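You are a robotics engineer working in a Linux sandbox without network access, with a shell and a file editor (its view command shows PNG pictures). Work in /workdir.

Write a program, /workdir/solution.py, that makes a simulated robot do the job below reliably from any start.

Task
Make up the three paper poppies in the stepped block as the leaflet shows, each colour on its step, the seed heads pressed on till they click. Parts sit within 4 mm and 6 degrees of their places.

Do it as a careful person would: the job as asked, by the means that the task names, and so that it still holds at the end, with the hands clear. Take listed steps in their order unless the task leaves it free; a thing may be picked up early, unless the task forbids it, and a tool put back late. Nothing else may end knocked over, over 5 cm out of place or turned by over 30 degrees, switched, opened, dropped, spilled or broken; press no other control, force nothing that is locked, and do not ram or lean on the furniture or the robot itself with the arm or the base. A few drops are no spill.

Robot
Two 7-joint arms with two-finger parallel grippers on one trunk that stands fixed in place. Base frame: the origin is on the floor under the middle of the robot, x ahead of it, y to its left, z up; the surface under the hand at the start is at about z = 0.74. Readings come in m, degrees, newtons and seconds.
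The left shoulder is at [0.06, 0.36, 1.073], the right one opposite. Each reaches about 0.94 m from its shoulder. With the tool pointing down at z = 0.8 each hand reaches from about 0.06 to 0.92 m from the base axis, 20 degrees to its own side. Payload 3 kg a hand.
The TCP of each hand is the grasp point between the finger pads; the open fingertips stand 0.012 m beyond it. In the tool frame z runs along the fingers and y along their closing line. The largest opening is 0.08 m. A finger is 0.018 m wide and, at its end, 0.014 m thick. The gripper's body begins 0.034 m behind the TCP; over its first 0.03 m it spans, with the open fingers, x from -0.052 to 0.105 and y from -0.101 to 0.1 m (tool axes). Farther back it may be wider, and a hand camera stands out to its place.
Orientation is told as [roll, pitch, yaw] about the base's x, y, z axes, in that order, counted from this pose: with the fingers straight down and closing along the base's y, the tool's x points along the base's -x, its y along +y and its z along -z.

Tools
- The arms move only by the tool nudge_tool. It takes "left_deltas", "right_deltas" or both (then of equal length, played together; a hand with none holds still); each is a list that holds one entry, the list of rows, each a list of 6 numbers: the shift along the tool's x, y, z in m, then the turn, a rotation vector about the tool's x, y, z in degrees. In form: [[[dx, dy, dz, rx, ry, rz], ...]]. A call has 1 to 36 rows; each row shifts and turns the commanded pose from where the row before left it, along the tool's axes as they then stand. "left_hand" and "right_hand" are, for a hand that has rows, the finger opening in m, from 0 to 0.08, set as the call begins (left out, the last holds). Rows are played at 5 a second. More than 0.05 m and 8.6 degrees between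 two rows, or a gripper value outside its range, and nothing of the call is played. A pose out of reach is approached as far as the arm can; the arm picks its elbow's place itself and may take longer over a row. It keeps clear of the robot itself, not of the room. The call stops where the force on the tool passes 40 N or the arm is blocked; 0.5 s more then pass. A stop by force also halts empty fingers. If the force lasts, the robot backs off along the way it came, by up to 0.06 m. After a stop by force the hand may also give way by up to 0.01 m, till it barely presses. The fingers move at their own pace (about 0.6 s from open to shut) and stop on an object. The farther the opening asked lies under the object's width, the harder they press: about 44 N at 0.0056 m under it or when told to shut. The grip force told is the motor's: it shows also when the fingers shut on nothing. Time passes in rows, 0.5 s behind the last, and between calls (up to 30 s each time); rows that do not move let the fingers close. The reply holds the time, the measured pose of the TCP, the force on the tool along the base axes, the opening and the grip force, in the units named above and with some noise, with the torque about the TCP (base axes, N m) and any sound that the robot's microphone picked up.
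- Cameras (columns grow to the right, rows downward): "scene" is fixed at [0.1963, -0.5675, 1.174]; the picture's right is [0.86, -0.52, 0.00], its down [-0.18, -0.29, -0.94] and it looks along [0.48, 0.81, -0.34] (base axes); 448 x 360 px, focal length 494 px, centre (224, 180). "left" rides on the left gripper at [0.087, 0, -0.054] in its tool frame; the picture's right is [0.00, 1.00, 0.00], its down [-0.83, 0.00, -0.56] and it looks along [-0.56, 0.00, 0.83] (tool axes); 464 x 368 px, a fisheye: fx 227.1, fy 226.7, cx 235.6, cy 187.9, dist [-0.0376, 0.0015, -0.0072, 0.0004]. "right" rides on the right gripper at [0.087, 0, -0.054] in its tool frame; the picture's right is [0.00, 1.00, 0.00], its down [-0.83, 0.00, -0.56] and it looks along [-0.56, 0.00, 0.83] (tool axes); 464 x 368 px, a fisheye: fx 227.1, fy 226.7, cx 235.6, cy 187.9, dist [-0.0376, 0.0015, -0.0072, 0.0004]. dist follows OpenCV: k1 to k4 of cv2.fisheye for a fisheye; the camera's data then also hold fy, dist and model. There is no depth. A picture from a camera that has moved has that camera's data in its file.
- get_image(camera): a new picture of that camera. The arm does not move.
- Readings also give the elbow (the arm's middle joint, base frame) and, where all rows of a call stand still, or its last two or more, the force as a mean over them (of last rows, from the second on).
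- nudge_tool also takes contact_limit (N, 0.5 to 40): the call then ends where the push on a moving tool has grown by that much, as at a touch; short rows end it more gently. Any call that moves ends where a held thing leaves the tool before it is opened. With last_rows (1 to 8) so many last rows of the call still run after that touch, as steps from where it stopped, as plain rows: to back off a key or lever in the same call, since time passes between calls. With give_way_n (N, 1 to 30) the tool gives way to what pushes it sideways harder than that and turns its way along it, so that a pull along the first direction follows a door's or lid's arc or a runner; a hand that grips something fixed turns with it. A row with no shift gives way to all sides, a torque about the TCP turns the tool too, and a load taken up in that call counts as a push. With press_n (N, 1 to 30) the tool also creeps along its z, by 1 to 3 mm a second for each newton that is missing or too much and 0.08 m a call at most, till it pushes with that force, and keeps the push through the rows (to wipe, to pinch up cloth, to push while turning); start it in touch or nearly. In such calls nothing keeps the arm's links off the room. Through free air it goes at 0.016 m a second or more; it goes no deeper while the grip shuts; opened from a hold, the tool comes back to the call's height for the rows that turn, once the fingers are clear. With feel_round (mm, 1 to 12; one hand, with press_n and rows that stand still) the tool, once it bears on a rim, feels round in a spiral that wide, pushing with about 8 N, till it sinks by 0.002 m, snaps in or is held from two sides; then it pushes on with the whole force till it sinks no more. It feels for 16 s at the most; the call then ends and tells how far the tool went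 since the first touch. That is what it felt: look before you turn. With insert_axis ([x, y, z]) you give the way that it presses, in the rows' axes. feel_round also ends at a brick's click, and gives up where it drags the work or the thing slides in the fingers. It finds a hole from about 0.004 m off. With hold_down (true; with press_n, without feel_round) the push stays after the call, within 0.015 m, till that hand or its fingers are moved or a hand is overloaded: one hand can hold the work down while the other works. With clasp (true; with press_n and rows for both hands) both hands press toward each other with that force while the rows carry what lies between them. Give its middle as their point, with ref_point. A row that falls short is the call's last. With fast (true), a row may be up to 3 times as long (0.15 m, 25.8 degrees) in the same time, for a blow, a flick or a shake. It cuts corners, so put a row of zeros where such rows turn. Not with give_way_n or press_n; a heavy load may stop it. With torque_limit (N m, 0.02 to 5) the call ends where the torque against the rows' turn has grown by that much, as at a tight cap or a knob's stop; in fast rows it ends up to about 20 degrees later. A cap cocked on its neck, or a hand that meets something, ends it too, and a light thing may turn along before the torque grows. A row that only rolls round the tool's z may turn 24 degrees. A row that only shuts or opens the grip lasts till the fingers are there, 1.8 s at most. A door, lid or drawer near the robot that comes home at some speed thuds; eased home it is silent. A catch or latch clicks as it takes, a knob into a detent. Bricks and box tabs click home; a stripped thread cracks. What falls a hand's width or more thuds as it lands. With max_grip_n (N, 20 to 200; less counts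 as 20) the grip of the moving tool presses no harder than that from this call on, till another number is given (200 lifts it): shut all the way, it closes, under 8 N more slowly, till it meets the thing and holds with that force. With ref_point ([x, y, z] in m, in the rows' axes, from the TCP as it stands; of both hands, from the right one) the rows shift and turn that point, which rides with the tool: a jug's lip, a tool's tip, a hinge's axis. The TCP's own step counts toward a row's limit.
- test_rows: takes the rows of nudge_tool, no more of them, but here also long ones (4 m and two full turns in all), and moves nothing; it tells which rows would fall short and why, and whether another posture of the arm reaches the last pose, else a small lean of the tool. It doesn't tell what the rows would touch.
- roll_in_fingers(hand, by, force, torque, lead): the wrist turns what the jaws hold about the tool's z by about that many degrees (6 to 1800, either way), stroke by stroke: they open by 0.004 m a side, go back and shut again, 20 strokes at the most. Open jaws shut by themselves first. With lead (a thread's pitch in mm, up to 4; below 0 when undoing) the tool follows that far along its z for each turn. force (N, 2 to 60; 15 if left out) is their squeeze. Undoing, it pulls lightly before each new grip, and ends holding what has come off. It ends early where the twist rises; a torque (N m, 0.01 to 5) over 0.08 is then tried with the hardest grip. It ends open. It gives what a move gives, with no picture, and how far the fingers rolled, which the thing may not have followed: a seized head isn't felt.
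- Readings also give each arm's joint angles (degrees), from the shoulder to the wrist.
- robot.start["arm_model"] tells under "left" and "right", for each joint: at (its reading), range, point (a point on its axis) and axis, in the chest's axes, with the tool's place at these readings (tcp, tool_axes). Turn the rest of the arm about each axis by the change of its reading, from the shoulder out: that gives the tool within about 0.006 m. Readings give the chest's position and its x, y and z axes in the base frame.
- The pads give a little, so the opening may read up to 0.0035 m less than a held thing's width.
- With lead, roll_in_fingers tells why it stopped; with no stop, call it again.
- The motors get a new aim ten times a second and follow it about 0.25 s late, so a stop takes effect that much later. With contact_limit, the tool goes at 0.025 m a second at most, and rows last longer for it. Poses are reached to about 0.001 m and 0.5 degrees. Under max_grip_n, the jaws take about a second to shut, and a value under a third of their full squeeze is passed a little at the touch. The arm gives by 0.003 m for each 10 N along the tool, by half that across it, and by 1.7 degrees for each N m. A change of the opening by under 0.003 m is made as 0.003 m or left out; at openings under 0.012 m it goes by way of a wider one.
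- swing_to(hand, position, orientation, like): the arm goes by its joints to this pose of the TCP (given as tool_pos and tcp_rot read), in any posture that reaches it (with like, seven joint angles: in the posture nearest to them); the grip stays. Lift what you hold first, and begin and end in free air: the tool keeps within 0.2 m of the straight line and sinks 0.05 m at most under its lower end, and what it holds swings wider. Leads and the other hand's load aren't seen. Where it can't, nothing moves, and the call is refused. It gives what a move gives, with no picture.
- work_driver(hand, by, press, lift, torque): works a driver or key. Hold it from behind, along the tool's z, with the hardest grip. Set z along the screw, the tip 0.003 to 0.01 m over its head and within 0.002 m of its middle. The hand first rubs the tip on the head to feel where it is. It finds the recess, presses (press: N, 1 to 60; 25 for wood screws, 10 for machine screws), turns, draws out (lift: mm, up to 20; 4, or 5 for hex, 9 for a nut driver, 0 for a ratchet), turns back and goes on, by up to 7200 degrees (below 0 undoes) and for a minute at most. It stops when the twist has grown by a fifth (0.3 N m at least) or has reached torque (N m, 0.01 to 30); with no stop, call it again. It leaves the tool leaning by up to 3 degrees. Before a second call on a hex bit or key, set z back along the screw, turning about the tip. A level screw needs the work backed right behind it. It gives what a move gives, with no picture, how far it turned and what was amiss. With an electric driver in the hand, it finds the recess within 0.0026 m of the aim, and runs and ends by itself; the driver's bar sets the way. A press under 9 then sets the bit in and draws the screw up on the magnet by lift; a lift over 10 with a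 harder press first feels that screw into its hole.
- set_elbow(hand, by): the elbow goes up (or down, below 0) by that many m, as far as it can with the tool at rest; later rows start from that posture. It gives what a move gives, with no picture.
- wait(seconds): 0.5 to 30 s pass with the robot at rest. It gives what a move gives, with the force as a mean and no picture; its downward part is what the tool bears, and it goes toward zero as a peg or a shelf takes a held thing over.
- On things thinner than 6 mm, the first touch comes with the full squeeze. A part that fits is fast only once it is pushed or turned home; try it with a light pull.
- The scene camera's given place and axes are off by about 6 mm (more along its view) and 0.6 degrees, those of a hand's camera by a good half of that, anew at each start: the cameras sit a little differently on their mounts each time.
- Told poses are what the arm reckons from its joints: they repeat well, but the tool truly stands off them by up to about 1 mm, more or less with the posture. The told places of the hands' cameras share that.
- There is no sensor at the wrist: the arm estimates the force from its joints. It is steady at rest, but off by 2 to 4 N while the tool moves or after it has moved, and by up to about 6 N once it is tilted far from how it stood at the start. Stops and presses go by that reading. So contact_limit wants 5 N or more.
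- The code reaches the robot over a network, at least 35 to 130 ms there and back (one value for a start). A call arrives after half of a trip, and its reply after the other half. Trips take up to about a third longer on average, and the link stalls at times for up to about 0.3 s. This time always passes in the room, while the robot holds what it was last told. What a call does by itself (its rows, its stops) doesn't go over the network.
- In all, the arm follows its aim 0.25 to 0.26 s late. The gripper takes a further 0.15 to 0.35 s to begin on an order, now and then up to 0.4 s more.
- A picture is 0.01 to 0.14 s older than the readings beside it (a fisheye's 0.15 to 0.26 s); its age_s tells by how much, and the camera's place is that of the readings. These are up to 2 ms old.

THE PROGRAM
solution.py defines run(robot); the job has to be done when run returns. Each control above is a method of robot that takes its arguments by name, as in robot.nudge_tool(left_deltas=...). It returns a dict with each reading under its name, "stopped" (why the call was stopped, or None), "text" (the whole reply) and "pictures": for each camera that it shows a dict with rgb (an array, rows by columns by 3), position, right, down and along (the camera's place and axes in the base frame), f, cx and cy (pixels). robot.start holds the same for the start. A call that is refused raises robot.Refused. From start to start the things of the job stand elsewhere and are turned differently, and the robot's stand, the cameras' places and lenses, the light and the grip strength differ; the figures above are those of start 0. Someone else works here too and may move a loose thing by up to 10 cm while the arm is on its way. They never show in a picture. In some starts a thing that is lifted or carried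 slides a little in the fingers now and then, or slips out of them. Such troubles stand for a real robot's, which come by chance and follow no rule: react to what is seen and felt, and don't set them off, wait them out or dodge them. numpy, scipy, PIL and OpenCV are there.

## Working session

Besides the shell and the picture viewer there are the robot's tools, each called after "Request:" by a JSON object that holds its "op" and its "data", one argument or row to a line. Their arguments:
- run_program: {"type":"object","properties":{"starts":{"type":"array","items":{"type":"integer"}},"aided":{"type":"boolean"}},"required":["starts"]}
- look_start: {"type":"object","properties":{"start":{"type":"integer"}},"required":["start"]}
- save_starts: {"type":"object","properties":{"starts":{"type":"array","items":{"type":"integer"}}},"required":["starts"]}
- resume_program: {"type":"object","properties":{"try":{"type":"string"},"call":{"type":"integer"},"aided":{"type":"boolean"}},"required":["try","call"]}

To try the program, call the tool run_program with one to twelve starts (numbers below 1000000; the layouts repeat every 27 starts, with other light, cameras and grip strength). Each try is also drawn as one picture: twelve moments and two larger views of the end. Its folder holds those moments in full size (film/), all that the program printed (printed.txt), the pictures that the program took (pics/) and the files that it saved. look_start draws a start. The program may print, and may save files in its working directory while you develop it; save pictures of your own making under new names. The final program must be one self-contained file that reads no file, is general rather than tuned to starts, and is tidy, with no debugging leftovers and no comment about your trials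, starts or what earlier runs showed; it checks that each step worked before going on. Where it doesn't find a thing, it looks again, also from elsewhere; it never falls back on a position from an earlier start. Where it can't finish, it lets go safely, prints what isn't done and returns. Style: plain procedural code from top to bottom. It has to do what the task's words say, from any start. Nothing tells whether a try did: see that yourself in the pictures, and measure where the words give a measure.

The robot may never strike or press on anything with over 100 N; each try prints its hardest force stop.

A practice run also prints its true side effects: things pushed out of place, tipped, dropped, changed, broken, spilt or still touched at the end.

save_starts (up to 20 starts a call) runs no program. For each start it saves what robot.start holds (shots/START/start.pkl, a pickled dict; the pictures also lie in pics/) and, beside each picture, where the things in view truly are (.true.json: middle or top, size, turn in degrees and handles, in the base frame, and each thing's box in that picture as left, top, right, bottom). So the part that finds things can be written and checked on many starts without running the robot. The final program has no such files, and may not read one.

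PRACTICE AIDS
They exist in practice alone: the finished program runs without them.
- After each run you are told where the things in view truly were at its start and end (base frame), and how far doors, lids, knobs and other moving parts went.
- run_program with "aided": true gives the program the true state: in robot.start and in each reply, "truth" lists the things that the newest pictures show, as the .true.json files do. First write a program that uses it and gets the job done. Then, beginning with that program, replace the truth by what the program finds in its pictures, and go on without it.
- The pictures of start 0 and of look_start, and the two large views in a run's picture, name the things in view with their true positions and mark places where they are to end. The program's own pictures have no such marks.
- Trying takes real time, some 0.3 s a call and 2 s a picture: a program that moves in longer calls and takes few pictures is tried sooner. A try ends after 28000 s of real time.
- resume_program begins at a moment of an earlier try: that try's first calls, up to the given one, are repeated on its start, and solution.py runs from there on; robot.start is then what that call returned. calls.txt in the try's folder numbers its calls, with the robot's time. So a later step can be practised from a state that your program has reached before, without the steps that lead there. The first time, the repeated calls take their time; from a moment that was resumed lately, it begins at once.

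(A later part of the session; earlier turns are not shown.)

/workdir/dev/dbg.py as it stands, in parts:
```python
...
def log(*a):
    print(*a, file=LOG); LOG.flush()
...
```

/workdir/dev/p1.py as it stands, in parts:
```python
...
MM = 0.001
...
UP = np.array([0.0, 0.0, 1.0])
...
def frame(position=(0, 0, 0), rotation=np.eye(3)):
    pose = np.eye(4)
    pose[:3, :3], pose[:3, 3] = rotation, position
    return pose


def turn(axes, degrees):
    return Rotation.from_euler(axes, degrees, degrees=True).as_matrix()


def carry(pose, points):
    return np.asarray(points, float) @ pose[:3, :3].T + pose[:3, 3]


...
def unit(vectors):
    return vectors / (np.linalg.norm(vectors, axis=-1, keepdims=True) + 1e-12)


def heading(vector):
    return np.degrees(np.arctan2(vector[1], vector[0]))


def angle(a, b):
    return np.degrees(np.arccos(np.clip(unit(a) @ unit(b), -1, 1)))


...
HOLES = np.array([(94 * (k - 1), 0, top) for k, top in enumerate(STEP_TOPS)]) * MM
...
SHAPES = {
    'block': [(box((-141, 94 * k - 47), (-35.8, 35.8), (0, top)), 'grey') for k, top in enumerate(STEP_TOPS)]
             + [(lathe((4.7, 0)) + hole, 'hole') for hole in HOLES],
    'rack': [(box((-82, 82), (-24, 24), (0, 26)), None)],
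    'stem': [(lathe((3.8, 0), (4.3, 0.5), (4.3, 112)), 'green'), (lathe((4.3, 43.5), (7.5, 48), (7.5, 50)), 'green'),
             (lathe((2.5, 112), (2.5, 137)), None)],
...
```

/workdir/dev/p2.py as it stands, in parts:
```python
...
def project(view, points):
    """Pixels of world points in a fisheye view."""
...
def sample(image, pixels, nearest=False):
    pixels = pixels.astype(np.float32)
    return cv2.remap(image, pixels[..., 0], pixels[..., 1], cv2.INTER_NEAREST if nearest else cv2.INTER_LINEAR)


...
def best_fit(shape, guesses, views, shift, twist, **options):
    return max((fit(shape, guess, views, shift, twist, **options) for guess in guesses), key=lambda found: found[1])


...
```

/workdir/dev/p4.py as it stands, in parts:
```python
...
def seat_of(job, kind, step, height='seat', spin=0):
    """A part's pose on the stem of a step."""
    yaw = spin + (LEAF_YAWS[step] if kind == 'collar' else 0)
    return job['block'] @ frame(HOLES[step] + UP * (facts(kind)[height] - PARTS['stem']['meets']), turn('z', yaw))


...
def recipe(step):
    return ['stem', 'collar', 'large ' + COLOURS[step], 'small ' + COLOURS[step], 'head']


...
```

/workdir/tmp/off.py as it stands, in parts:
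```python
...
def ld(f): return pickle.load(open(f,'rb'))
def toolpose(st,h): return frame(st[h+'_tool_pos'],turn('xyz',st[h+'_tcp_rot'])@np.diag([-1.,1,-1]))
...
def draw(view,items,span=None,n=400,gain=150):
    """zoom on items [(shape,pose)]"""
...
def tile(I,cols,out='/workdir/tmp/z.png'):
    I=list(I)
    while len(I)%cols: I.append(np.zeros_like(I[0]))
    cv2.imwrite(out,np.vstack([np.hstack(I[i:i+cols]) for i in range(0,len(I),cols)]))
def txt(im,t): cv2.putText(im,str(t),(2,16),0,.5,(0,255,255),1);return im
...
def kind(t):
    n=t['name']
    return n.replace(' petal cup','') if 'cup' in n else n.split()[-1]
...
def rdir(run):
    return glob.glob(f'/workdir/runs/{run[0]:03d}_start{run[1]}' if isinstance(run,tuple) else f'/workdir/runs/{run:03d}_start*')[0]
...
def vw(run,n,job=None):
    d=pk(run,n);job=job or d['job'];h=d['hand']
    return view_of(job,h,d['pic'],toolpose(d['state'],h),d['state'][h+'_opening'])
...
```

Request:
{"op": "run_program", "data": {
  "starts": [0,2,3,7,13,17],
  "aided": true
}}

```text
start 0: the program ran to its end; ended at 1278 s after 811 calls; force stops 0; side effects: none; picture: runs/042_start0/film.png
truly, at the start (base frame, m): stepped block middle [0.649, 0.236, 0.767], turned -93.0 degrees; poppy stem middle [0.783, 0.013, 0.814], turned -85.0 degrees; leaf collar middle [0.482, 0.094, 0.751], turned -173.0 degrees; large orange petal cup middle [0.643, 0.011, 0.754], turned 101.0 degrees; small orange petal cup middle [0.758, 0.451, 0.753], turned -163.0 degrees; poppy stem middle [0.787, -0.038, 0.814], turned -85.0 degrees; leaf collar middle [0.545, 0.006, 0.751], turned 119.0 degrees; large yellow petal cup middle [0.441, 0.45, 0.754], turned 124.0 degrees; small yellow petal cup middle [0.538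, 0.256, 0.753], turned 4.0 degrees; poppy stem middle [0.792, -0.09, 0.814], turned -85.0 degrees; leaf collar middle [0.408, 0.226, 0.751], turned 86.0 degrees; large pink petal cup middle [0.647, 0.482, 0.754], turned 48.0 degrees; small pink petal cup middle [0.766, 0.222, 0.753], turned -37.0 degrees; seed head middle [0.523, 0.334, 0.749], turned 15.0 degrees; seed head middle [0.505, 0.157, 0.749], turned 93.0 degrees; seed head middle [0.551, -0.087, 0.749], turned -5.0 degrees
truly, at the end (base frame, m): stepped block middle [0.649, 0.236, 0.767], turned -93.0 degrees; poppy stem middle [0.645, 0.143, 0.814], turned -88.0 degrees; leaf collar middle [0.482, 0.094, 0.751], turned -173.0 degrees; large orange petal cup middle [0.643, 0.011, 0.754], turned 101.0 degrees; small orange petal cup middle [0.758, 0.451, 0.753], turned -163.0 degrees; poppy stem middle [0.787, -0.038, 0.814], turned -85.0 degrees; leaf collar middle [0.545, 0.006, 0.751], turned 119.0 degrees; large yellow petal cup middle [0.441, 0.45, 0.754], turned 124.0 degrees; small yellow petal cup middle [0.538, 0.256, 0.753], turned 4.0 degrees; poppy stem middle [0.792, -0.09, 0.814], turned -85.0 degrees; leaf collar middle [0.644, 0.142, 0.807], turned 110.0 degrees; large pink petal cup middle [0.644, 0.143, 0.872], turned 38.0 degrees; small pink petal cup middle [0.645, 0.143, 0.879], turned -70.0 degrees; seed head middle [0.363, -0.19, 0.749], turned -100.0 degrees; seed head middle [0.392, 0.004, 0.749], turned 164.0 degrees; seed head middle [0.441, -0.093, 0.749], turned -50.0 degrees
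(0.001, ()) [0, 2, 0, 1, 0, -4, 1, 1, 0]
(0.001, (0.017, 0.014)) [0, 0, 6, 3, -1, 0, -1, -1, 0]
(0.001, (0.0155,)) [0, 0, 0, -2, 1, 0, 0, -1, -2]
(0, ()) [0, -1, -1, -1, -1, -2, -11, 0, -1]
(0, (0.017, 0.014)) [0, 21, 15, -1, 0, 1, -1, -2, -1]
(0, (0.0155,)) [0, 0, 0, -4, 1, -1, 0, -1, 1]
(-0.001, (0.017, 0.014)) [0, -20, 0, -1, -1, 0, -2, -1, -1]

start 2: the program ran to its end; ended at 1320 s after 788 calls; force stops 0; side effects: none; picture: runs/042_start2/film.png
truly, at the start (base frame, m): stepped block middle [0.642, 0.259, 0.767], turned -98.0 degrees; poppy stem middle [0.772, 0.055, 0.814], turned -97.0 degrees; leaf collar middle [0.473, 0.33, 0.751], turned 64.0 degrees; large orange petal cup middle [0.664, -0.001, 0.754], turned -1.0 degrees; small orange petal cup middle [0.747, 0.267, 0.753], turned 95.0 degrees; poppy stem middle [0.766, 0.003, 0.814], turned -97.0 degrees; leaf collar middle [0.457, 0.089, 0.751], turned -24.0 degrees; large yellow petal cup middle [0.568, 0.503, 0.754], turned 25.0 degrees; small yellow petal cup middle [0.567, 0.061, 0.753], turned 162.0 degrees; poppy stem middle [0.759, -0.048, 0.814], turned -97.0 degrees; leaf collar middle [0.677, -0.11, 0.751], turned -3.0 degrees; large pink petal cup middle [0.727, 0.484, 0.754], turned -142.0 degrees; small pink petal cup middle [0.741, 0.179, 0.753], turned -93.0 degrees; seed head middle [0.81, -0.121, 0.749], turned 21.0 degrees; seed head middle [0.457, -0.045, 0.749], turned 69.0 degrees; seed head middle [0.654, 0.073, 0.749], turned 44.0 degrees
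truly, at the end (base frame, m): stepped block middle [0.642, 0.259, 0.767], turned -98.0 degrees; poppy stem middle [0.629, 0.166, 0.814], turned -31.0 degrees; leaf collar middle [0.473, 0.33, 0.751], turned 64.0 degrees; large orange petal cup middle [0.664, -0.001, 0.754], turned -1.0 degrees; small orange petal cup middle [0.487, 0.195, 0.753], turned 51.0 degrees; poppy stem middle [0.766, 0.003, 0.814], turned -97.0 degrees; leaf collar middle [0.63, 0.166, 0.807], turned -78.0 degrees; large yellow petal cup middle [0.568, 0.503, 0.754], turned 25.0 degrees; small yellow petal cup middle [0.567, 0.061, 0.753], turned 162.0 degrees; poppy stem middle [0.759, -0.048, 0.814], turned -97.0 degrees; leaf collar middle [0.677, -0.11, 0.751], turned -3.0 degrees; large pink petal cup middle [0.629, 0.166, 0.872], turned 102.0 degrees; small pink petal cup middle [0.629, 0.165, 0.879], turned -142.0 degrees; seed head middle [0.81, -0.121, 0.749], turned 21.0 degrees; seed head middle [0.457, -0.045, 0.749], turned 69.0 degrees; seed head middle [0.44, -0.165, 0.749], turned -47.0 degrees
stem: the small pink is not where it was
(0.001, ()) [1, 0, 1, 1, 1, 1, 1, 1, 0]
(0.001, (0.017, 0.014)) [13, 1, 0, 0, 1, 7, -1, 1, 1]
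(0.001, (0.0155,)) [-5, 0, 0, -11, 0, 0, 0, 0, 0]
(0, ()) [1, 1, 0, 1, 1, 6, 0, 1, 0]
(0, (0.017, 0.014)) [-1, 0, 0, 0, 1, -1, 0, 1, 1]
(0, (0.0155,)) [1, 0, -1, 0, 8, 1, 1, 0, 1]
(-0.001, (0.017, 0.014)) [0, -1, 1, 1, -20, -1, 1, -1, 1]

start 3: the program ran to its end; ended at 1364 s after 770 calls; force stops 0; side effects: none; picture: runs/042_start3/film.png
truly, at the start (base frame, m): stepped block middle [0.673, 0.23, 0.767], turned -83.0 degrees; poppy stem middle [0.835, 0.061, 0.814], turned -85.0 degrees; leaf collar middle [0.529, 0.2, 0.751], turned 72.0 degrees; large orange petal cup middle [0.559, -0.118, 0.754], turned -38.0 degrees; small orange petal cup middle [0.815, 0.207, 0.753], turned 93.0 degrees; poppy stem middle [0.84, 0.009, 0.814], turned -85.0 degrees; leaf collar middle [0.696, 0.439, 0.751], turned -177.0 degrees; large yellow petal cup middle [0.39, 0.405, 0.754], turned 47.0 degrees; small yellow petal cup middle [0.686, -0.108, 0.753], turned -57.0 degrees; poppy stem middle [0.845, -0.043, 0.814], turned -85.0 degrees; leaf collar middle [0.355, 0.188, 0.751], turned 10.0 degrees; large pink petal cup middle [0.581, 0.499, 0.754], turned 108.0 degrees; small pink petal cup middle [0.553, 0.349, 0.753], turned 17.0 degrees; seed head middle [0.685, 0.03, 0.749], turned -45.0 degrees; seed head middle [0.76, -0.037, 0.749], turned 55.0 degrees; seed head middle [0.578, 0.083, 0.749], turned -143.0 degrees
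truly, at the end (base frame, m): stepped block middle [0.673, 0.23, 0.767], turned -83.0 degrees; poppy stem middle [0.685, 0.137, 0.814], turned -98.0 degrees; leaf collar middle [0.529, 0.2, 0.751], turned 72.0 degrees; large orange petal cup middle [0.559, -0.118, 0.754], turned -38.0 degrees; small orange petal cup middle [0.464, 0.075, 0.753], turned 3.0 degrees; poppy stem middle [0.84, 0.009, 0.814], turned -85.0 degrees; leaf collar middle [0.685, 0.137, 0.807], turned 108.0 degrees; large yellow petal cup middle [0.39, 0.405, 0.754], turned 47.0 degrees; small yellow petal cup middle [0.686, -0.108, 0.753], turned -57.0 degrees; poppy stem middle [0.845, -0.043, 0.814], turned -85.0 degrees; leaf collar middle [0.355, 0.188, 0.751], turned 10.0 degrees; large pink petal cup middle [0.685, 0.137, 0.872], turned 43.0 degrees; small pink petal cup middle [0.685, 0.136, 0.879], turned -17.0 degrees; seed head middle [0.435, -0.053, 0.749], turned 70.0 degrees; seed head middle [0.76, -0.037, 0.749], turned 55.0 degrees; seed head middle [0.417, -0.162, 0.749], turned 36.0 degrees
(0.001, ()) [0, 1, 1, 2, 1, 1, 1, 1, 0]
(0.001, (0.017, 0.014)) [6, -1, 2, 1, 1, 7, 0, -1, 1]
(0.001, (0.0155,)) [-19, 1, 19, 1, 1, 0, 0, 1, 9]
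(0, ()) [1, 1, 1, 1, -22, 1, 1, 1, 1]
(0, (0.017, 0.014)) [0, 1, 0, 0, 1, 0, 19, 1, -1]
(0, (0.0155,)) [0, 1, 1, -2, 0, -1, 3, 0, -1]
(-0.001, (0.017, 0.014)) [-1, 1, 0, 1, -1, -1, 0, -12, 0]

start 7: the program ran to its end; ended at 1422 s after 901 calls; force stops 0; side effects: poppy leaves2 is still touched; picture: runs/042_start7/film.png
truly, at the start (base frame, m): stepped block middle [0.571, 0.293, 0.767], turned 92.0 degrees; poppy stem middle [0.808, 0.116, 0.814], turned -88.0 degrees; leaf collar middle [0.439, 0.358, 0.751], turned 124.0 degrees; large orange petal cup middle [0.455, 0.15, 0.754], turned -90.0 degrees; small orange petal cup middle [0.803, 0.455, 0.753], turned 32.0 degrees; poppy stem middle [0.81, 0.064, 0.814], turned -88.0 degrees; leaf collar middle [0.496, 0.021, 0.751], turned -103.0 degrees; large yellow petal cup middle [0.498, 0.501, 0.754], turned 76.0 degrees; small yellow petal cup middle [0.733, -0.054, 0.753], turned 5.0 degrees; poppy stem middle [0.813, 0.012, 0.814], turned -88.0 degrees; leaf collar middle [0.589, -0.054, 0.751], turned 21.0 degrees; large pink petal cup middle [0.692, 0.45, 0.754], turned 19.0 degrees; small pink petal cup middle [0.79, 0.241, 0.753], turned -150.0 degrees; seed head middle [0.574, 0.014, 0.749], turned -19.0 degrees; seed head middle [0.413, 0.282, 0.749], turned -62.0 degrees; seed head middle [0.566, 0.099, 0.749], turned -152.0 degrees
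truly, at the end (base frame, m): stepped block middle [0.571, 0.293, 0.767], turned 92.0 degrees; poppy stem middle [0.567, 0.387, 0.815], turned -71.0 degrees; leaf collar middle [0.369, 0.532, 0.751], turned 168.0 degrees; large orange petal cup middle [0.455, 0.15, 0.754], turned -90.0 degrees; small orange petal cup middle [0.803, 0.455, 0.753], turned 32.0 degrees; poppy stem middle [0.81, 0.064, 0.814], turned -88.0 degrees; leaf collar middle [0.496, 0.021, 0.751], turned -103.0 degrees; large yellow petal cup middle [0.498, 0.501, 0.754], turned 76.0 degrees; small yellow petal cup middle [0.733, -0.054, 0.753], turned 5.0 degrees; poppy stem middle [0.813, 0.012, 0.814], turned -88.0 degrees; leaf collar middle [0.389, -0.247, 1.046], turned 46.0 degrees; large pink petal cup middle [0.692, 0.45, 0.754], turned 19.0 degrees; small pink petal cup middle [0.79, 0.241, 0.753], turned -150.0 degrees; seed head middle [0.441, -0.164, 0.749], turned -64.0 degrees; seed head middle [0.367, 0.03, 0.749], turned 73.0 degrees; seed head middle [0.566, 0.099, 0.749], turned -152.0 degrees
stem: the head is not where it was
stem: the head is not where it was
stem: the head is not where it was
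collar: the right hand did not get there: out of reach
collar: the right hand did not get there: out of reach
collar: the right hand did not get there: out of reach
collar: the right hand did not get there: out of reach
collar: the right hand did not get there: out of reach
collar: the right hand did not get there: out of reach
large pink: the right hand did not get there: out of reach
large pink: the right hand did not get there: out of reach
large pink: the right hand did not get there: out of reach
large pink: the right hand did not get there: out of reach
large pink: the right hand did not get there: out of reach
large pink: the right hand did not get there: out of reach
small pink: the right hand did not get there: out of reach
small pink: the right hand did not get there: out of reach
small pink: the right hand did not get there: out of reach
small pink: the right hand did not get there: out of reach
small pink: the right hand did not get there: out of reach
small pink: the right hand did not get there: out of reach
(0.001, ()) [99, 99, 99, 99, 99, 99, 99, 99, 99]
(0.001, (0.017, 0.014)) [99, 99, 99, 99, 99, 99, 99, 99, 99]
(0.001, (0.0155,)) [99, 99, 99, 99, 99, 99, 99, 99, 99]
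(0, ()) [99, 99, 99, 99, 99, 99, 99, 99, 99]
(0, (0.017, 0.014)) [99, 99, 99, 99, 99, 99, 99, 99, 99]
(0, (0.0155,)) [99, 99, 99, 99, 99, 99, 99, 99, 99]
(-0.001, (0.017, 0.014)) [99, 99, 99, 99, 99, 99, 99, 99, 99]

start 13: the program ran to its end; ended at 1417 s after 771 calls; force stops 0; side effects: none; picture: runs/042_start13/film.png
truly, at the start (base frame, m): stepped block middle [0.66, 0.288, 0.767], turned -89.0 degrees; poppy stem middle [0.808, 0.021, 0.814], turned -92.0 degrees; leaf collar middle [0.476, 0.357, 0.751], turned -32.0 degrees; large orange petal cup middle [0.666, -0.046, 0.754], turned 71.0 degrees; small orange petal cup middle [0.787, 0.374, 0.753], turned 140.0 degrees; poppy stem middle [0.806, -0.031, 0.814], turned -92.0 degrees; leaf collar middle [0.544, 0.245, 0.751], turned -11.0 degrees; large yellow petal cup middle [0.501, 0.488, 0.754], turned -112.0 degrees; small yellow petal cup middle [0.746, 0.141, 0.753], turned -85.0 degrees; poppy stem middle [0.804, -0.083, 0.814], turned -92.0 degrees; leaf collar middle [0.534, 0.163, 0.751], turned 167.0 degrees; large pink petal cup middle [0.776, 0.494, 0.754], turned -14.0 degrees; small pink petal cup middle [0.781, 0.264, 0.753], turned 88.0 degrees; seed head middle [0.512, -0.029, 0.749], turned 114.0 degrees; seed head middle [0.707, 0.072, 0.749], turned 146.0 degrees; seed head middle [0.509, 0.105, 0.749], turned 16.0 degrees
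truly, at the end (base frame, m): stepped block middle [0.66, 0.288, 0.767], turned -89.0 degrees; poppy stem middle [0.662, 0.194, 0.814], turned -107.0 degrees; leaf collar middle [0.662, 0.194, 0.807], turned -69.0 degrees; large orange petal cup middle [0.666, -0.046, 0.754], turned 71.0 degrees; small orange petal cup middle [0.537, 0.63, 0.753], turned -175.0 degrees; poppy stem middle [0.806, -0.031, 0.814], turned -92.0 degrees; leaf collar middle [0.544, 0.245, 0.751], turned -11.0 degrees; large yellow petal cup middle [0.501, 0.488, 0.754], turned -112.0 degrees; small yellow petal cup middle [0.416, 0.026, 0.753], turned -151.0 degrees; poppy stem middle [0.804, -0.083, 0.814], turned -92.0 degrees; leaf collar middle [0.534, 0.163, 0.751], turned 167.0 degrees; large pink petal cup middle [0.662, 0.194, 0.872], turned -147.0 degrees; small pink petal cup middle [0.662, 0.194, 0.879], turned 72.0 degrees; seed head middle [0.512, -0.029, 0.749], turned 114.0 degrees; seed head middle [0.707, 0.072, 0.749], turned 146.0 degrees; seed head middle [0.509, 0.105, 0.749], turned 16.0 degrees
(0.001, ()) [2, -1, -1, 0, 1, -1, 0, 4, 0]
(0.001, (0.017, 0.014)) [0, 1, 1, 2, -1, 0, 0, 0, 0]
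(0.001, (0.0155,)) [0, 0, 0, 1, 0, 1, 1, 0, -1]
(0, ()) [0, 1, 2, 0, 0, 0, 1, 0, 1]
(0, (0.017, 0.014)) [1, 0, -1, -1, 0, -1, 0, 0, 1]
(0, (0.0155,)) [0, -2, 2, 0, 14, 11, 0, 1, 0]
(-0.001, (0.017, 0.014)) [2, 1, -2, -1, -3, -1, 0, 0, 0]

start 17: the program ran to its end; ended at 1883 s after 981 calls; force stops 0; side effects: none; picture: runs/042_start17/film.png
truly, at the start (base frame, m): stepped block middle [0.683, 0.312, 0.767], turned -87.0 degrees; poppy stem middle [0.801, 0.123, 0.814], turned -89.0 degrees; leaf collar middle [0.472, 0.453, 0.751], turned 17.0 degrees; large orange petal cup middle [0.569, 0.133, 0.754], turned -6.0 degrees; small orange petal cup middle [0.795, 0.449, 0.753], turned -62.0 degrees; poppy stem middle [0.802, 0.071, 0.814], turned -89.0 degrees; leaf collar middle [0.44, 0.07, 0.751], turned -75.0 degrees; large yellow petal cup middle [0.41, 0.325, 0.754], turned -127.0 degrees; small yellow petal cup middle [0.58, 0.237, 0.753], turned 180.0 degrees; poppy stem middle [0.802, 0.019, 0.814], turned -89.0 degrees; leaf collar middle [0.711, 0.055, 0.751], turned 100.0 degrees; large pink petal cup middle [0.636, 0.525, 0.754], turned 9.0 degrees; small pink petal cup middle [0.783, 0.309, 0.753], turned 94.0 degrees; seed head middle [0.614, -0.038, 0.749], turned -99.0 degrees; seed head middle [0.642, 0.05, 0.749], turned 180.0 degrees; seed head middle [0.74, -0.081, 0.749], turned 155.0 degrees
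truly, at the end (base frame, m): stepped block middle [0.683, 0.312, 0.767], turned -87.0 degrees; poppy stem middle [0.688, 0.219, 0.814], turned -40.0 degrees; leaf collar middle [0.687, 0.219, 0.807], turned -65.0 degrees; large orange petal cup middle [0.569, 0.133, 0.754], turned -6.0 degrees; small orange petal cup middle [0.536, 0.629, 0.753], turned -62.0 degrees; poppy stem middle [0.802, 0.071, 0.814], turned -89.0 degrees; leaf collar middle [0.368, -0.043, 0.751], turned -75.0 degrees; large yellow petal cup middle [0.41, 0.325, 0.754], turned -127.0 degrees; small yellow petal cup middle [0.58, 0.237, 0.753], turned 180.0 degrees; poppy stem middle [0.802, 0.019, 0.814], turned -89.0 degrees; leaf collar middle [0.633, -0.069, 0.751], turned 101.0 degrees; large pink petal cup middle [0.687, 0.218, 0.872], turned 7.0 degrees; small pink petal cup middle [0.688, 0.218, 0.879], turned 97.0 degrees; seed head middle [0.51, -0.044, 0.749], turned -80.0 degrees; seed head middle [0.642, 0.05, 0.749], turned 180.0 degrees; seed head middle [0.74, -0.081, 0.749], turned 155.0 degrees
stem: the head is not where it was
stem: the head is not where it was
stem: the head is not where it was
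collar: the head is not where it was
collar: the head is not where it was
(0.001, ()) [0, -1, 15, 1, 1, 14, 0, 0, 1]
(0.001, (0.017, 0.014)) [4, 14, 1, 0, 1, -1, 0, 0, 0]
(0.001, (0.0155,)) [0, 0, 0, -1, 1, 0, -1, 0, -1]
(0, ()) [-16, -6, -1, 0, 0, -1, 0, -2, 3]
(0, (0.017, 0.014)) [0, -3, 0, -1, 1, 1, 1, 38, 0]
(0, (0.0155,)) [2, 0, -1, -2, 0, -1, 0, -1, 0]
(-0.001, (0.017, 0.014)) [1, 0, -1, -4, -8, 2, 0, 9, -2]
```

```bash
cd /workdir; cat runs/042_start{0,2,3,13,17}/log.txt | grep ^EXP | python3 -c "
import sys,re,collections
R=collections.defaultdict(list)
for l in sys.stdin:
    n=int(l.split()[1]);d=eval(l[l.rindex('['):]);
    if max(map(abs,d))>3: R[n].append((l.split()[2],*d))
for k in sorted(R): print(k,R[k])
"
cd tmp && cat > t13.py <<'E'
from off import *
I=[]
for run in ((41,86),(41,73),(41,30),(41,85)):
    for f in sorted(glob.glob(rdir(run)+'/p*.pkl')):
        d=ld(f)
        if d['why'][-3]=='check_seated':
            job=d['job'];n=int(f[-7:-4]);v=vw(run,n)
            T=v['tool'];s=int(np.argmin([np.linalg.norm(carry(job['block'],H)[:2]-T[:2,3]) for H in HOLES]))
            if len(job['built'][s])==3:
                I.append(txt(draw(v,[([(SHAPES['large pink'][k][0],None) for k in range(5)],seat_of(job,'large',s))],n=380),f'{run} {n}'))
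tile(I,4)
E
python3 t13.py
```

```text
0 [('1.2', -4, 0, 0), ('1.5', 4, 0, 0), ('1.2', 15, 1, 0), ('1.2', 14, 0, -1)]
1 [('1.8', 6, 0, 0), ('0.7', 13, 1, -1), ('1.0', 7, 0, 0), ('0.5', 6, 0, 0), ('1.3', 7, 0, 0), ('1.1', 4, 0, 0), ('0.5', 14, 2, 0)]
2 [('1.9', -5, 0, 0), ('1.2', -11, -1, 0), ('1.1', -19, -1, -6), ('1.1', 19, 1, 0), ('1.6', 9, 0, 0)]
3 [('0.3', -11, -5, 0), ('-0.4', 6, 1, 0), ('0.3', -22, -13, 0), ('-0.3', -16, -8, 0), ('-0.3', -6, 0, 0)]
4 [('0.3', 21, 6, 0), ('0.2', 15, 0, 1), ('-0.4', 19, 3, 1), ('-0.1', 38, 31, 3)]
5 [('-0.3', -4, 0, 0), ('0.7', 8, 0, 1), ('-0.4', 14, 5, 0), ('0.1', 11, 4, 0)]
6 [('-0.4', -20, -20, 0), ('-0.3', -20, -18, -1), ('-0.6', -10, -12, -1), ('-0.7', -4, -1, 0), ('-0.3', -8, -1, 0), ('-0.6', 9, 4, 0)]
```

View /workdir/tmp/z.png

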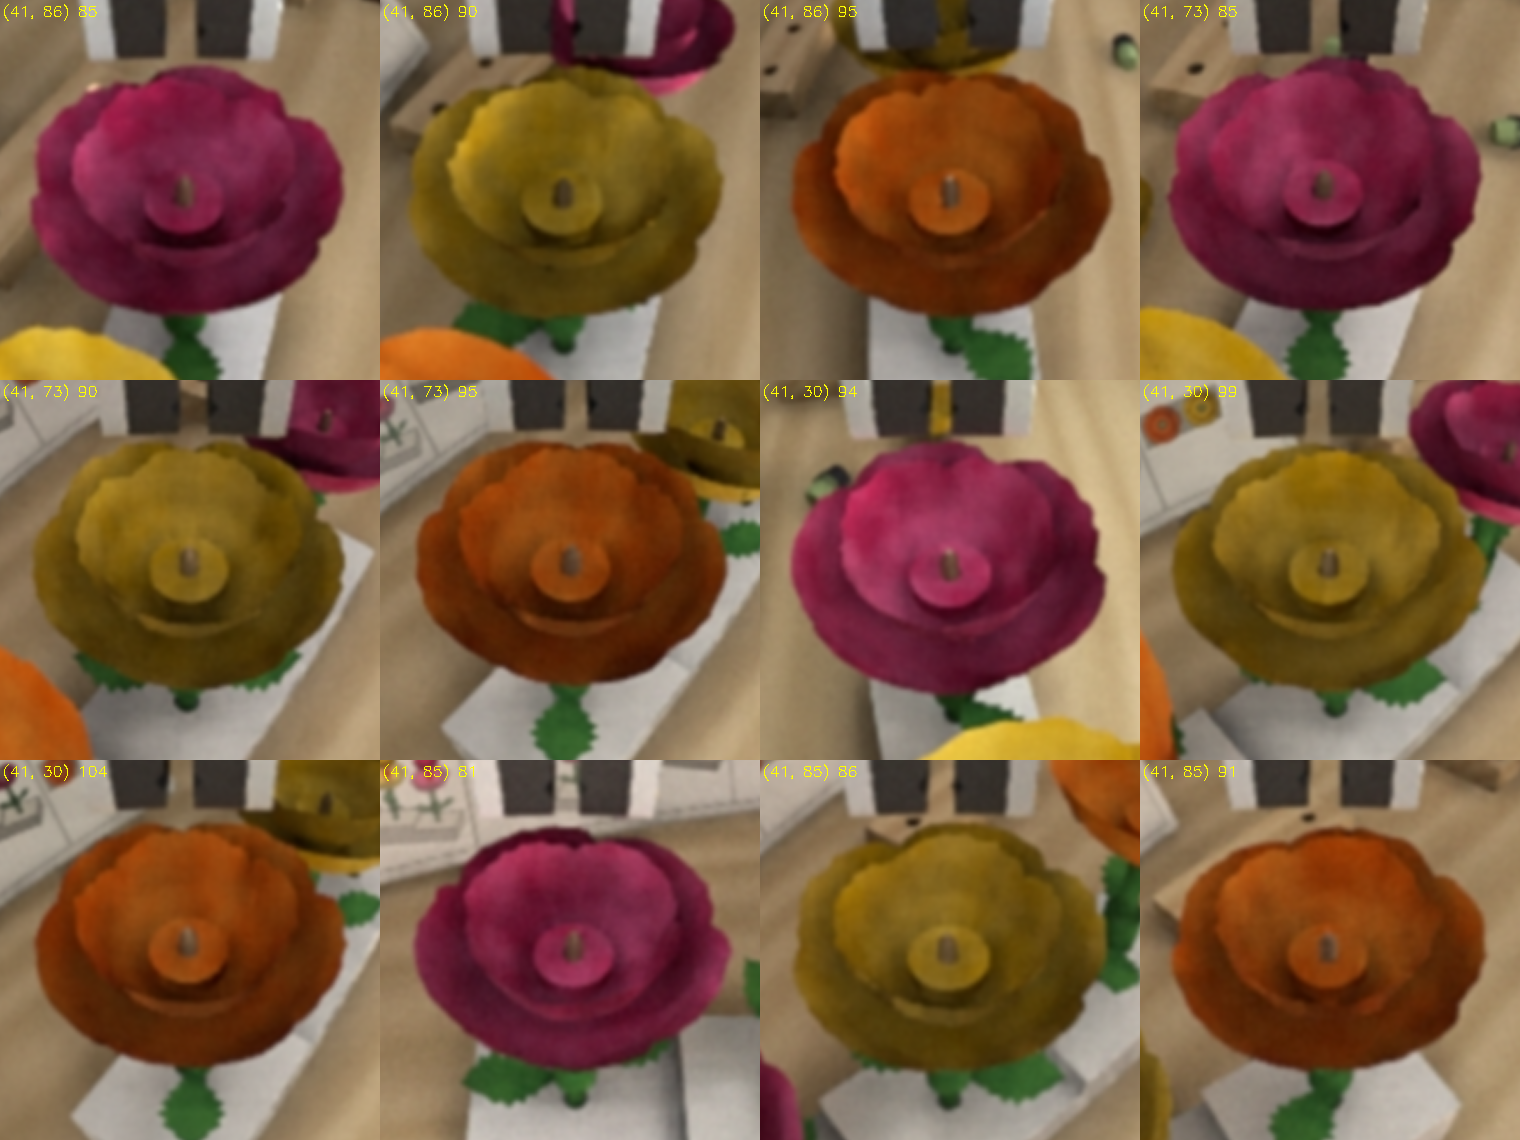

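```bash
cd /workdir/tmp && cat > sm2.py <<'E'
from off import *
import sys
def cases():
    for run in [(41,s) for s in (73,75,77,78,80,85,86,49,41,39,30)]+[(42,s) for s in (0,2,3,13,17)]:
        for f in sorted(glob.glob(rdir(run)+'/p*.pkl')):
            d=ld(f)
            if d['why'][-3] in('check_seated','yaws'):
                job=d['job'];n=int(f[-7:-4]);T=toolpose(d['state'],d['hand'])
                s=int(np.argmin([np.linalg.norm(carry(job['block'],H)[:2]-T[:2,3]) for H in HOLES]))
                if len(job['built'][s])==3+(d['why'][-3]=='yaws'):
                    v=vw(run,n)
                    kl=recipe(s)[2]
                    guesses=[seat_of(job,kl,s,spin=spin) for spin in (0,24,48)]
                    pose,m=best_fit(SHAPES[kl],guesses,[v],np.array([2,2,2]),np.array([2,2,15]))
                    t={kind(t).split()[0]:t for t in d['truth'] if kind(t) in recipe(s)[2:4]}
                    yield run,n,s,{k:v[k] for k in('f','fy','cx','cy','dist','pose','rgb','open')},pose,m,t['large']['yaw'],t['small']['yaw']
C=list(cases());pickle.dump(C,open('small.pkl','wb'));print(len(C))
e=np.array([(heading(c[4][:3,0])-c[6]+36)%72-36 for c in C]);print('large err',np.percentile(e,[0,1,10,50,90,99,100]), 'tilt',np.percentile([angle(c[4][:3,2],UP) for c in C],[50,90,100]))
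E
time python3 sm2.py
```

```text
358
large err [-2.62 -1.81 -1.27 -0.34  0.75  2.11  2.52] tilt [0.47 0.83 1.24]
real	0m39.800s
user	0m35.138s
sys	0m4.227s
```

```bash
cd /workdir/tmp && cat > sm3.py <<'E'
from off import *
import sys,time
C=ld('small.pkl')
def rim(rim=28.3,top=27,drop=3.9,n=21):
    along=np.linspace(-1,1,n)
    a,radius=np.pi/4*along,rim-0.06*rim*along**2+0.3*along
    edge=np.c_[radius*np.cos(a),radius*np.sin(a),top-drop*along**2-along]*MM
    return np.vstack([edge@turn('z',-90*(k+.055)) for k in range(4)])
def est(view,large,RIM,d=1.2,cap=.15,side=0.0,sh=(-1,-.5,0,.5,1)):
    light=np.log(view['rgb'].mean(-1)+.01)
    base=large@frame(UP*.008)
    away=unit((base[:3,3]-view['pose'][:3,3])*[1,1,0])
    centre=project(view,carry(base,UP*.025))
    S=np.array([(x,y) for x in sh for y in sh])
    best=[]
    for yaw in range(0,90):
        p=carry(base@frame(rotation=turn('z',yaw)),RIM)
        w=np.clip(unit((p-base[:3,3])*[1,1,0])@away+side,0,.3)
        uv=project(view,p);n=unit(uv-centre)
        g=sample(light,uv-d*n+S[:,None])-sample(light,uv+d*n+S[:,None])
        best.append((np.clip(g,-cap,cap)@w/w.sum()).max())
    k=int(np.argmax(best));return heading(base[:3,0])+k,best[k],np.median(best)
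def test(**k):
    R=rim(**{a:k.pop(a) for a in('rim','top','drop') if a in k})
    r=[est(c[3],c[4],R,**k) for c in C[:33]+C[33::3]]
    e=np.array([(a[0]-c[7]+45)%90-45 for a,c in zip(r,C[:33]+C[33::3])])
    return 'err',np.percentile(e,[0,2,10,50,90,98,100]).round(1),'score',np.percentile([a[1] for a in r],[0,10,50]).round(3),'med',np.median([a[2] for a in r]).round(3)
if __name__=='__main__':
    for k in ({},{'d':.8},{'d':2},{'cap':.07},{'cap':.4},{'side':.3},{'side':-.3},{'sh':(0,)},{'sh':(-2,-1,0,1,2)},{'top':26},{'top':28},{'rim':27.5},{'rim':29},{'drop':3},{'drop':5}):
        print(k,*test(**dict(k)),flush=True)
E
time python3 sm3.py
```

```text
{} err [-12.2  -6.5  -4.2  -0.8   1.9   5.1  13.5] score [0.07 0.09 0.11] med 0.054
{'d': 0.8} err [-8.2 -6.9 -4.1 -0.7  2.1  4.  12.5] score [0.06 0.08 0.1 ] med 0.046
{'d': 2} err [-16.2 -13.4  -5.1  -1.2   3.6   6.3  19.5] score [0.08 0.09 0.12] med 0.065
{'cap': 0.07} err [-10.1  -8.2  -4.5  -0.8   4.2   6.5  14.5] score [0.04 0.05 0.06] med 0.029
{'cap': 0.4} err [-9.2 -6.5 -4.2 -0.8  2.4  7.3 12.4] score [0.09 0.12 0.16] med 0.079
{'side': 0.3} err [-13.2  -7.9  -4.1  -0.6   2.3   4.6   5.8] score [0.07 0.09 0.11] med 0.057
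{'side': -0.3} err [-11.2  -6.4  -4.4  -1.2   2.9   6.3  13.5] score [0.07 0.08 0.11] med 0.051
{'sh': (0,)} err [-8.6 -5.5 -3.1 -0.3  3.4 11.1 17.5] score [0.05 0.08 0.1 ] med 0.038
{'sh': (-2, -1, 0, 1, 2)} err [-10.1  -7.3  -4.3  -0.7   2.4   3.9  13.5] score [0.07 0.09 0.11] med 0.061
{'top': 26} err [-11.1  -7.2  -4.6  -1.2   1.9   6.1  14.5] score [0.08 0.09 0.11] med 0.056
{'top': 28} err [-41.7  -8.1  -3.6  -0.7   3.8  12.1  42.5] score [0.07 0.08 0.1 ] med 0.046
{'rim': 27.5} err [-10.1  -7.4  -4.2  -1.2   2.4   4.7  14.5] score [0.07 0.08 0.11] med 0.055
{'rim': 29} err [-18.2  -7.5  -4.   -0.5   2.7   8.5  14.5] score [0.07 0.08 0.1 ] med 0.049
{'drop': 3} err [-11.1  -5.9  -3.6  -0.8   2.7   5.9  18.5] score [0.07 0.09 0.11] med 0.056
{'drop': 5} err [-15.2 -11.   -5.4  -0.9   2.5   7.   22.5] score [0.07 0.08 0.1 ] med 0.051
real	0m35.944s
user	0m35.555s
sys	0m0.434s
```

```bash
cd /workdir/tmp && cat > sm4.py <<'E'
from off import *
C=ld('small.pkl')
PH=np.arange(0,360,1.0);Z=np.arange(17,31.01,.2)
def surf(ph,z): # wall: radius from height
    r=24.5+(z-16)*(28.3-24.5)/11
    return np.stack([r*np.cos(np.radians(ph)),r*np.sin(np.radians(ph)),z+0*ph],-1)*MM
P=surf(*np.meshgrid(PH,Z))
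out=[]
for group in (C[:33],C[33:]):
    acc=0;W=0
    for run,n,s,view,large,m,yl,ys in group:
        base=frame(large[:3,3]+UP*.008,large[:3,:3]@turn('z',ys-heading(large[:3,0])))
        p=carry(base,P);away=unit((base[:3,3]-view['pose'][:3,3])*[1,1,0])
        w=np.clip(unit((p-base[:3,3])*[1,1,0])@away-.3,0,1)
        L=np.log(sample(view['rgb'].mean(-1),project(view,p)))
        g=np.clip(-np.gradient(L,axis=0),-.04,.04)
        acc=acc+g*w;W=W+w
    G=acc/(W+1e-6);out.append(G)
    F=sum(acc[:,90*k:90*k+90] for k in range(4))/sum(W[:,90*k:90*k+90] for k in range(4));out.append(np.hstack([F]*4))
    print(np.round(Z[F.argmax(0)],1)[::2].tolist())
im=np.vstack([cv2.resize(np.clip(128+G[::-1]*4000,0,255).astype(np.uint8),None,fx=4,fy=3) for G in out]);cv2.imwrite('z.png',im)
E
python3 sm4.py
```

```text
[26.4, 26.4, 26.2, 26.2, 26.2, 26.4, 26.4, 26.6, 26.6, 26.8, 26.6, 26.6, 26.4, 26.2, 26.2, 25.6, 25.4, 25.2, 24.8, 24.4, 24.2, 23.8, 23.2, 23.0, 23.0, 23.2, 23.6, 24.2, 24.6, 24.8, 25.0, 25.0, 25.4, 25.6, 25.8, 26.0, 26.2, 26.4, 26.2, 26.2, 26.2, 26.2, 26.2, 26.2, 26.0]
[26.4, 26.4, 26.6, 26.4, 26.2, 26.2, 26.2, 26.4, 26.2, 26.2, 26.2, 26.4, 26.4, 26.4, 26.2, 26.0, 26.0, 25.8, 25.2, 24.6, 24.0, 23.4, 23.0, 23.0, 23.2, 23.6, 24.0, 24.4, 24.6, 24.8, 25.0, 25.2, 25.4, 25.4, 25.6, 25.8, 25.8, 26.0, 26.2, 26.2, 26.2, 26.2, 26.2, 26.0, 26.2]
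```

View /workdir/tmp/z.png

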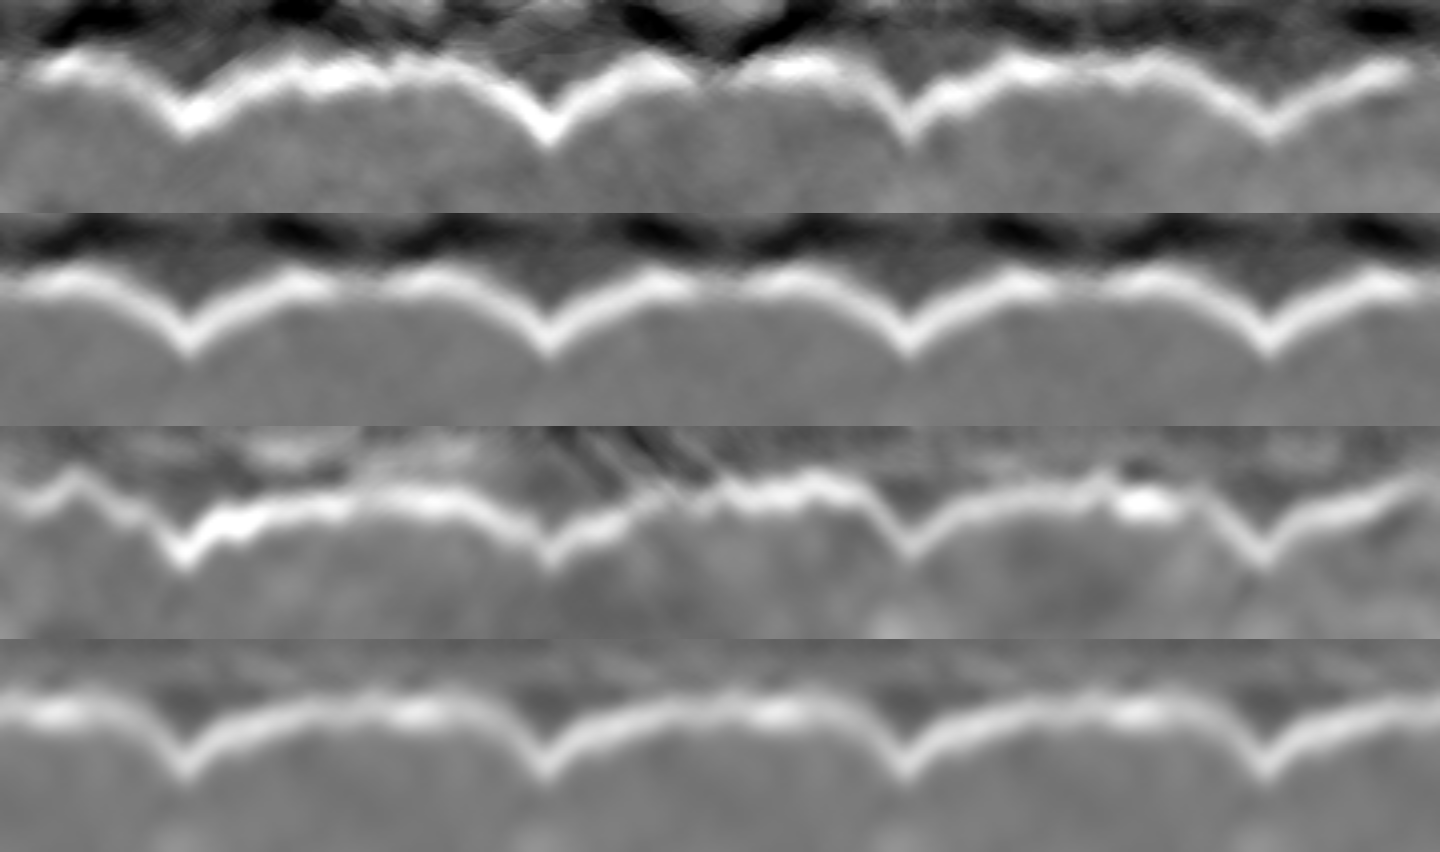

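```bash
cd /workdir/tmp && cat > sm5.py <<'E'
from off import *
C=ld('small.pkl');C=C[:33]+C[33::3]
def rim(top=26.5,drop=3.9,w=11,span=45,step=2.):
    d=np.arange(-span,span+.1,step);z=top-drop*np.exp(-abs(d)/w);r=24.5+(z-16)*.345
    a=np.radians(d+46.5)
    edge=np.c_[r*np.cos(a),r*np.sin(a),z]*MM
    return np.vstack([edge@turn('z',-90*k) for k in range(4)])
def est(view,large,RIM,d=.4,cap=.15,side=0.0,sh=(-1,-.5,0,.5,1),wc=.3,rel=0):
    light=np.log(view['rgb'].mean(-1)+.01)
    base=large@frame(UP*.008)
    away=unit((base[:3,3]-view['pose'][:3,3])*[1,1,0])
    S=np.array([(x,y) for x in sh for y in sh])
    best=[]
    for yaw in range(0,90):
        p=carry(base@frame(rotation=turn('z',yaw)),RIM)
        out=unit((p-base[:3,3])*[1,1,0])
        w=np.clip(out@away+side,0,wc)
        n=(UP+.345*out)*d*MM
        g=sample(light,project(view,p-n)+S[:,None])-sample(light,project(view,p+n)+S[:,None])
        best.append((np.clip(g,-cap,cap)@w/w.sum()).max())
    k=int(np.argmax(best));return heading(base[:3,0])+k,best[k],np.median(best)
def test(**k):
    R=rim(**{a:k.pop(a) for a in('top','drop','w','span','step') if a in k})
    r=[est(c[3],c[4],R,**k) for c in C]
    e=np.array([(a[0]-c[7]+45)%90-45 for a,c in zip(r,C)])
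    return 'err',np.percentile(e,[0,2,10,50,90,98,100]).round(1),'first33',np.percentile(e[:33],[0,10,50,90,100]).round(1),'score',np.percentile([a[1] for a in r],[0,10,50]).round(3),'med',np.median([a[2] for a in r]).round(3)
if __name__=='__main__':
    for k in ({},{'d':.25},{'d':.8},{'cap':.07},{'cap':.4},{'side':.3},{'side':-.3},{'sh':(0,)},{'sh':(-2,-1.5,-1,-.5,0,.5,1,1.5,2)},{'span':24},{'span':16},{'span':10,'step':1},{'w':8},{'w':15},{'drop':3.3},{'drop':4.5}):
        print(k,*test(**dict(k)),flush=True)
E
time python3 sm5.py
```

```text
{} err [-4.2 -3.3 -2.1  0.5  2.9  5.5 16.5] first33 [-2.3 -1.   0.3  1.5  4.4] score [0.04 0.07 0.08] med 0.045
{'d': 0.25} err [-8.2 -3.6 -2.1  0.3  2.9  4.9 13.5] first33 [-2.3 -1.2  0.3  2.   3.4] score [0.03 0.04 0.06] med 0.03
{'d': 0.8} err [-21.2  -5.1  -2.3   1.    2.9   4.9  18.5] first33 [-4.2 -1.2  1.2  2.3  4.4] score [0.07 0.09 0.11] med 0.064
{'cap': 0.07} err [-20.2  -5.7  -2.7   1.1   3.7   5.3  17.5] first33 [-3.2 -1.3  1.3  3.2  4.5] score [0.03 0.04 0.05] med 0.03
{'cap': 0.4} err [-8.2 -4.4 -1.8  0.3  2.7  4.8 13.5] first33 [-2.2 -0.9  0.3  1.7  4.4] score [0.04 0.07 0.09] med 0.048
{'side': 0.3} err [-4.1 -3.2 -1.2  0.9  3.5  5.6 13.5] first33 [-2.2 -0.3  0.7  2.   2.5] score [0.04 0.06 0.08] med 0.043
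{'side': -0.3} err [-19.2  -4.7  -2.4   0.2   3.4   6.1  16.5] first33 [-3.3 -1.6  0.3  1.7  5.3] score [0.04 0.06 0.08] med 0.044
{'sh': (0,)} err [-4.6 -2.5 -1.3  0.8  4.5 10.4 12.5] first33 [-2.  -1.   1.   2.4  4.4] score [0.04 0.06 0.07] med 0.037
{'sh': (-2, -1.5, -1, -0.5, 0, 0.5, 1, 1.5, 2)} err [-4.2 -3.7 -2.1  0.6  2.9  4.6 16.5] first33 [-2.3 -1.   0.3  1.7  4.4] score [0.04 0.07 0.08] med 0.048
{'span': 24} err [-44.6 -42.1  -8.6   0.3   2.8  38.2  44.8] first33 [-38.7  -1.2   0.2   1.8   3.4] score [0.04 0.06 0.09] med 0.047
{'span': 16} err [-44.8 -44.6  -2.7   0.3   3.2  41.   44.3] first33 [-2.2 -0.7  0.3  1.5 13.4] score [0.04 0.06 0.09] med 0.044
{'span': 10, 'step': 1} err [-38.3 -26.7  -2.8   0.3  12.2  17.9  20.5] first33 [-3.  -1.7  0.2  1.7  4.3] score [0.04 0.06 0.09] med 0.035
{'w': 8} err [-4.3 -3.4 -2.   0.3  2.9  8.3 17.5] first33 [-2.3 -1.8  0.3  2.  13.4] score [0.04 0.06 0.08] med 0.046
{'w': 15} err [-4.9 -3.5 -1.9  0.8  3.5  4.9 15.5] first33 [-2.3 -1.2  1.   2.4  3.5] score [0.05 0.07 0.08] med 0.043
{'drop': 3.3} err [-9.3 -3.8 -2.1  0.6  3.5  8.1 17.5] first33 [-2.3 -1.2  0.4  2.4 11.4] score [0.04 0.06 0.08] med 0.047
{'drop': 4.5} err [-4.2 -3.4 -2.   0.5  2.4  4.9 15.5] first33 [-3.3 -1.   0.7  2.   5.4] score [0.04 0.07 0.08] med 0.043
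real	1m4.207s
user	1m3.345s
sys	0m0.475s
```

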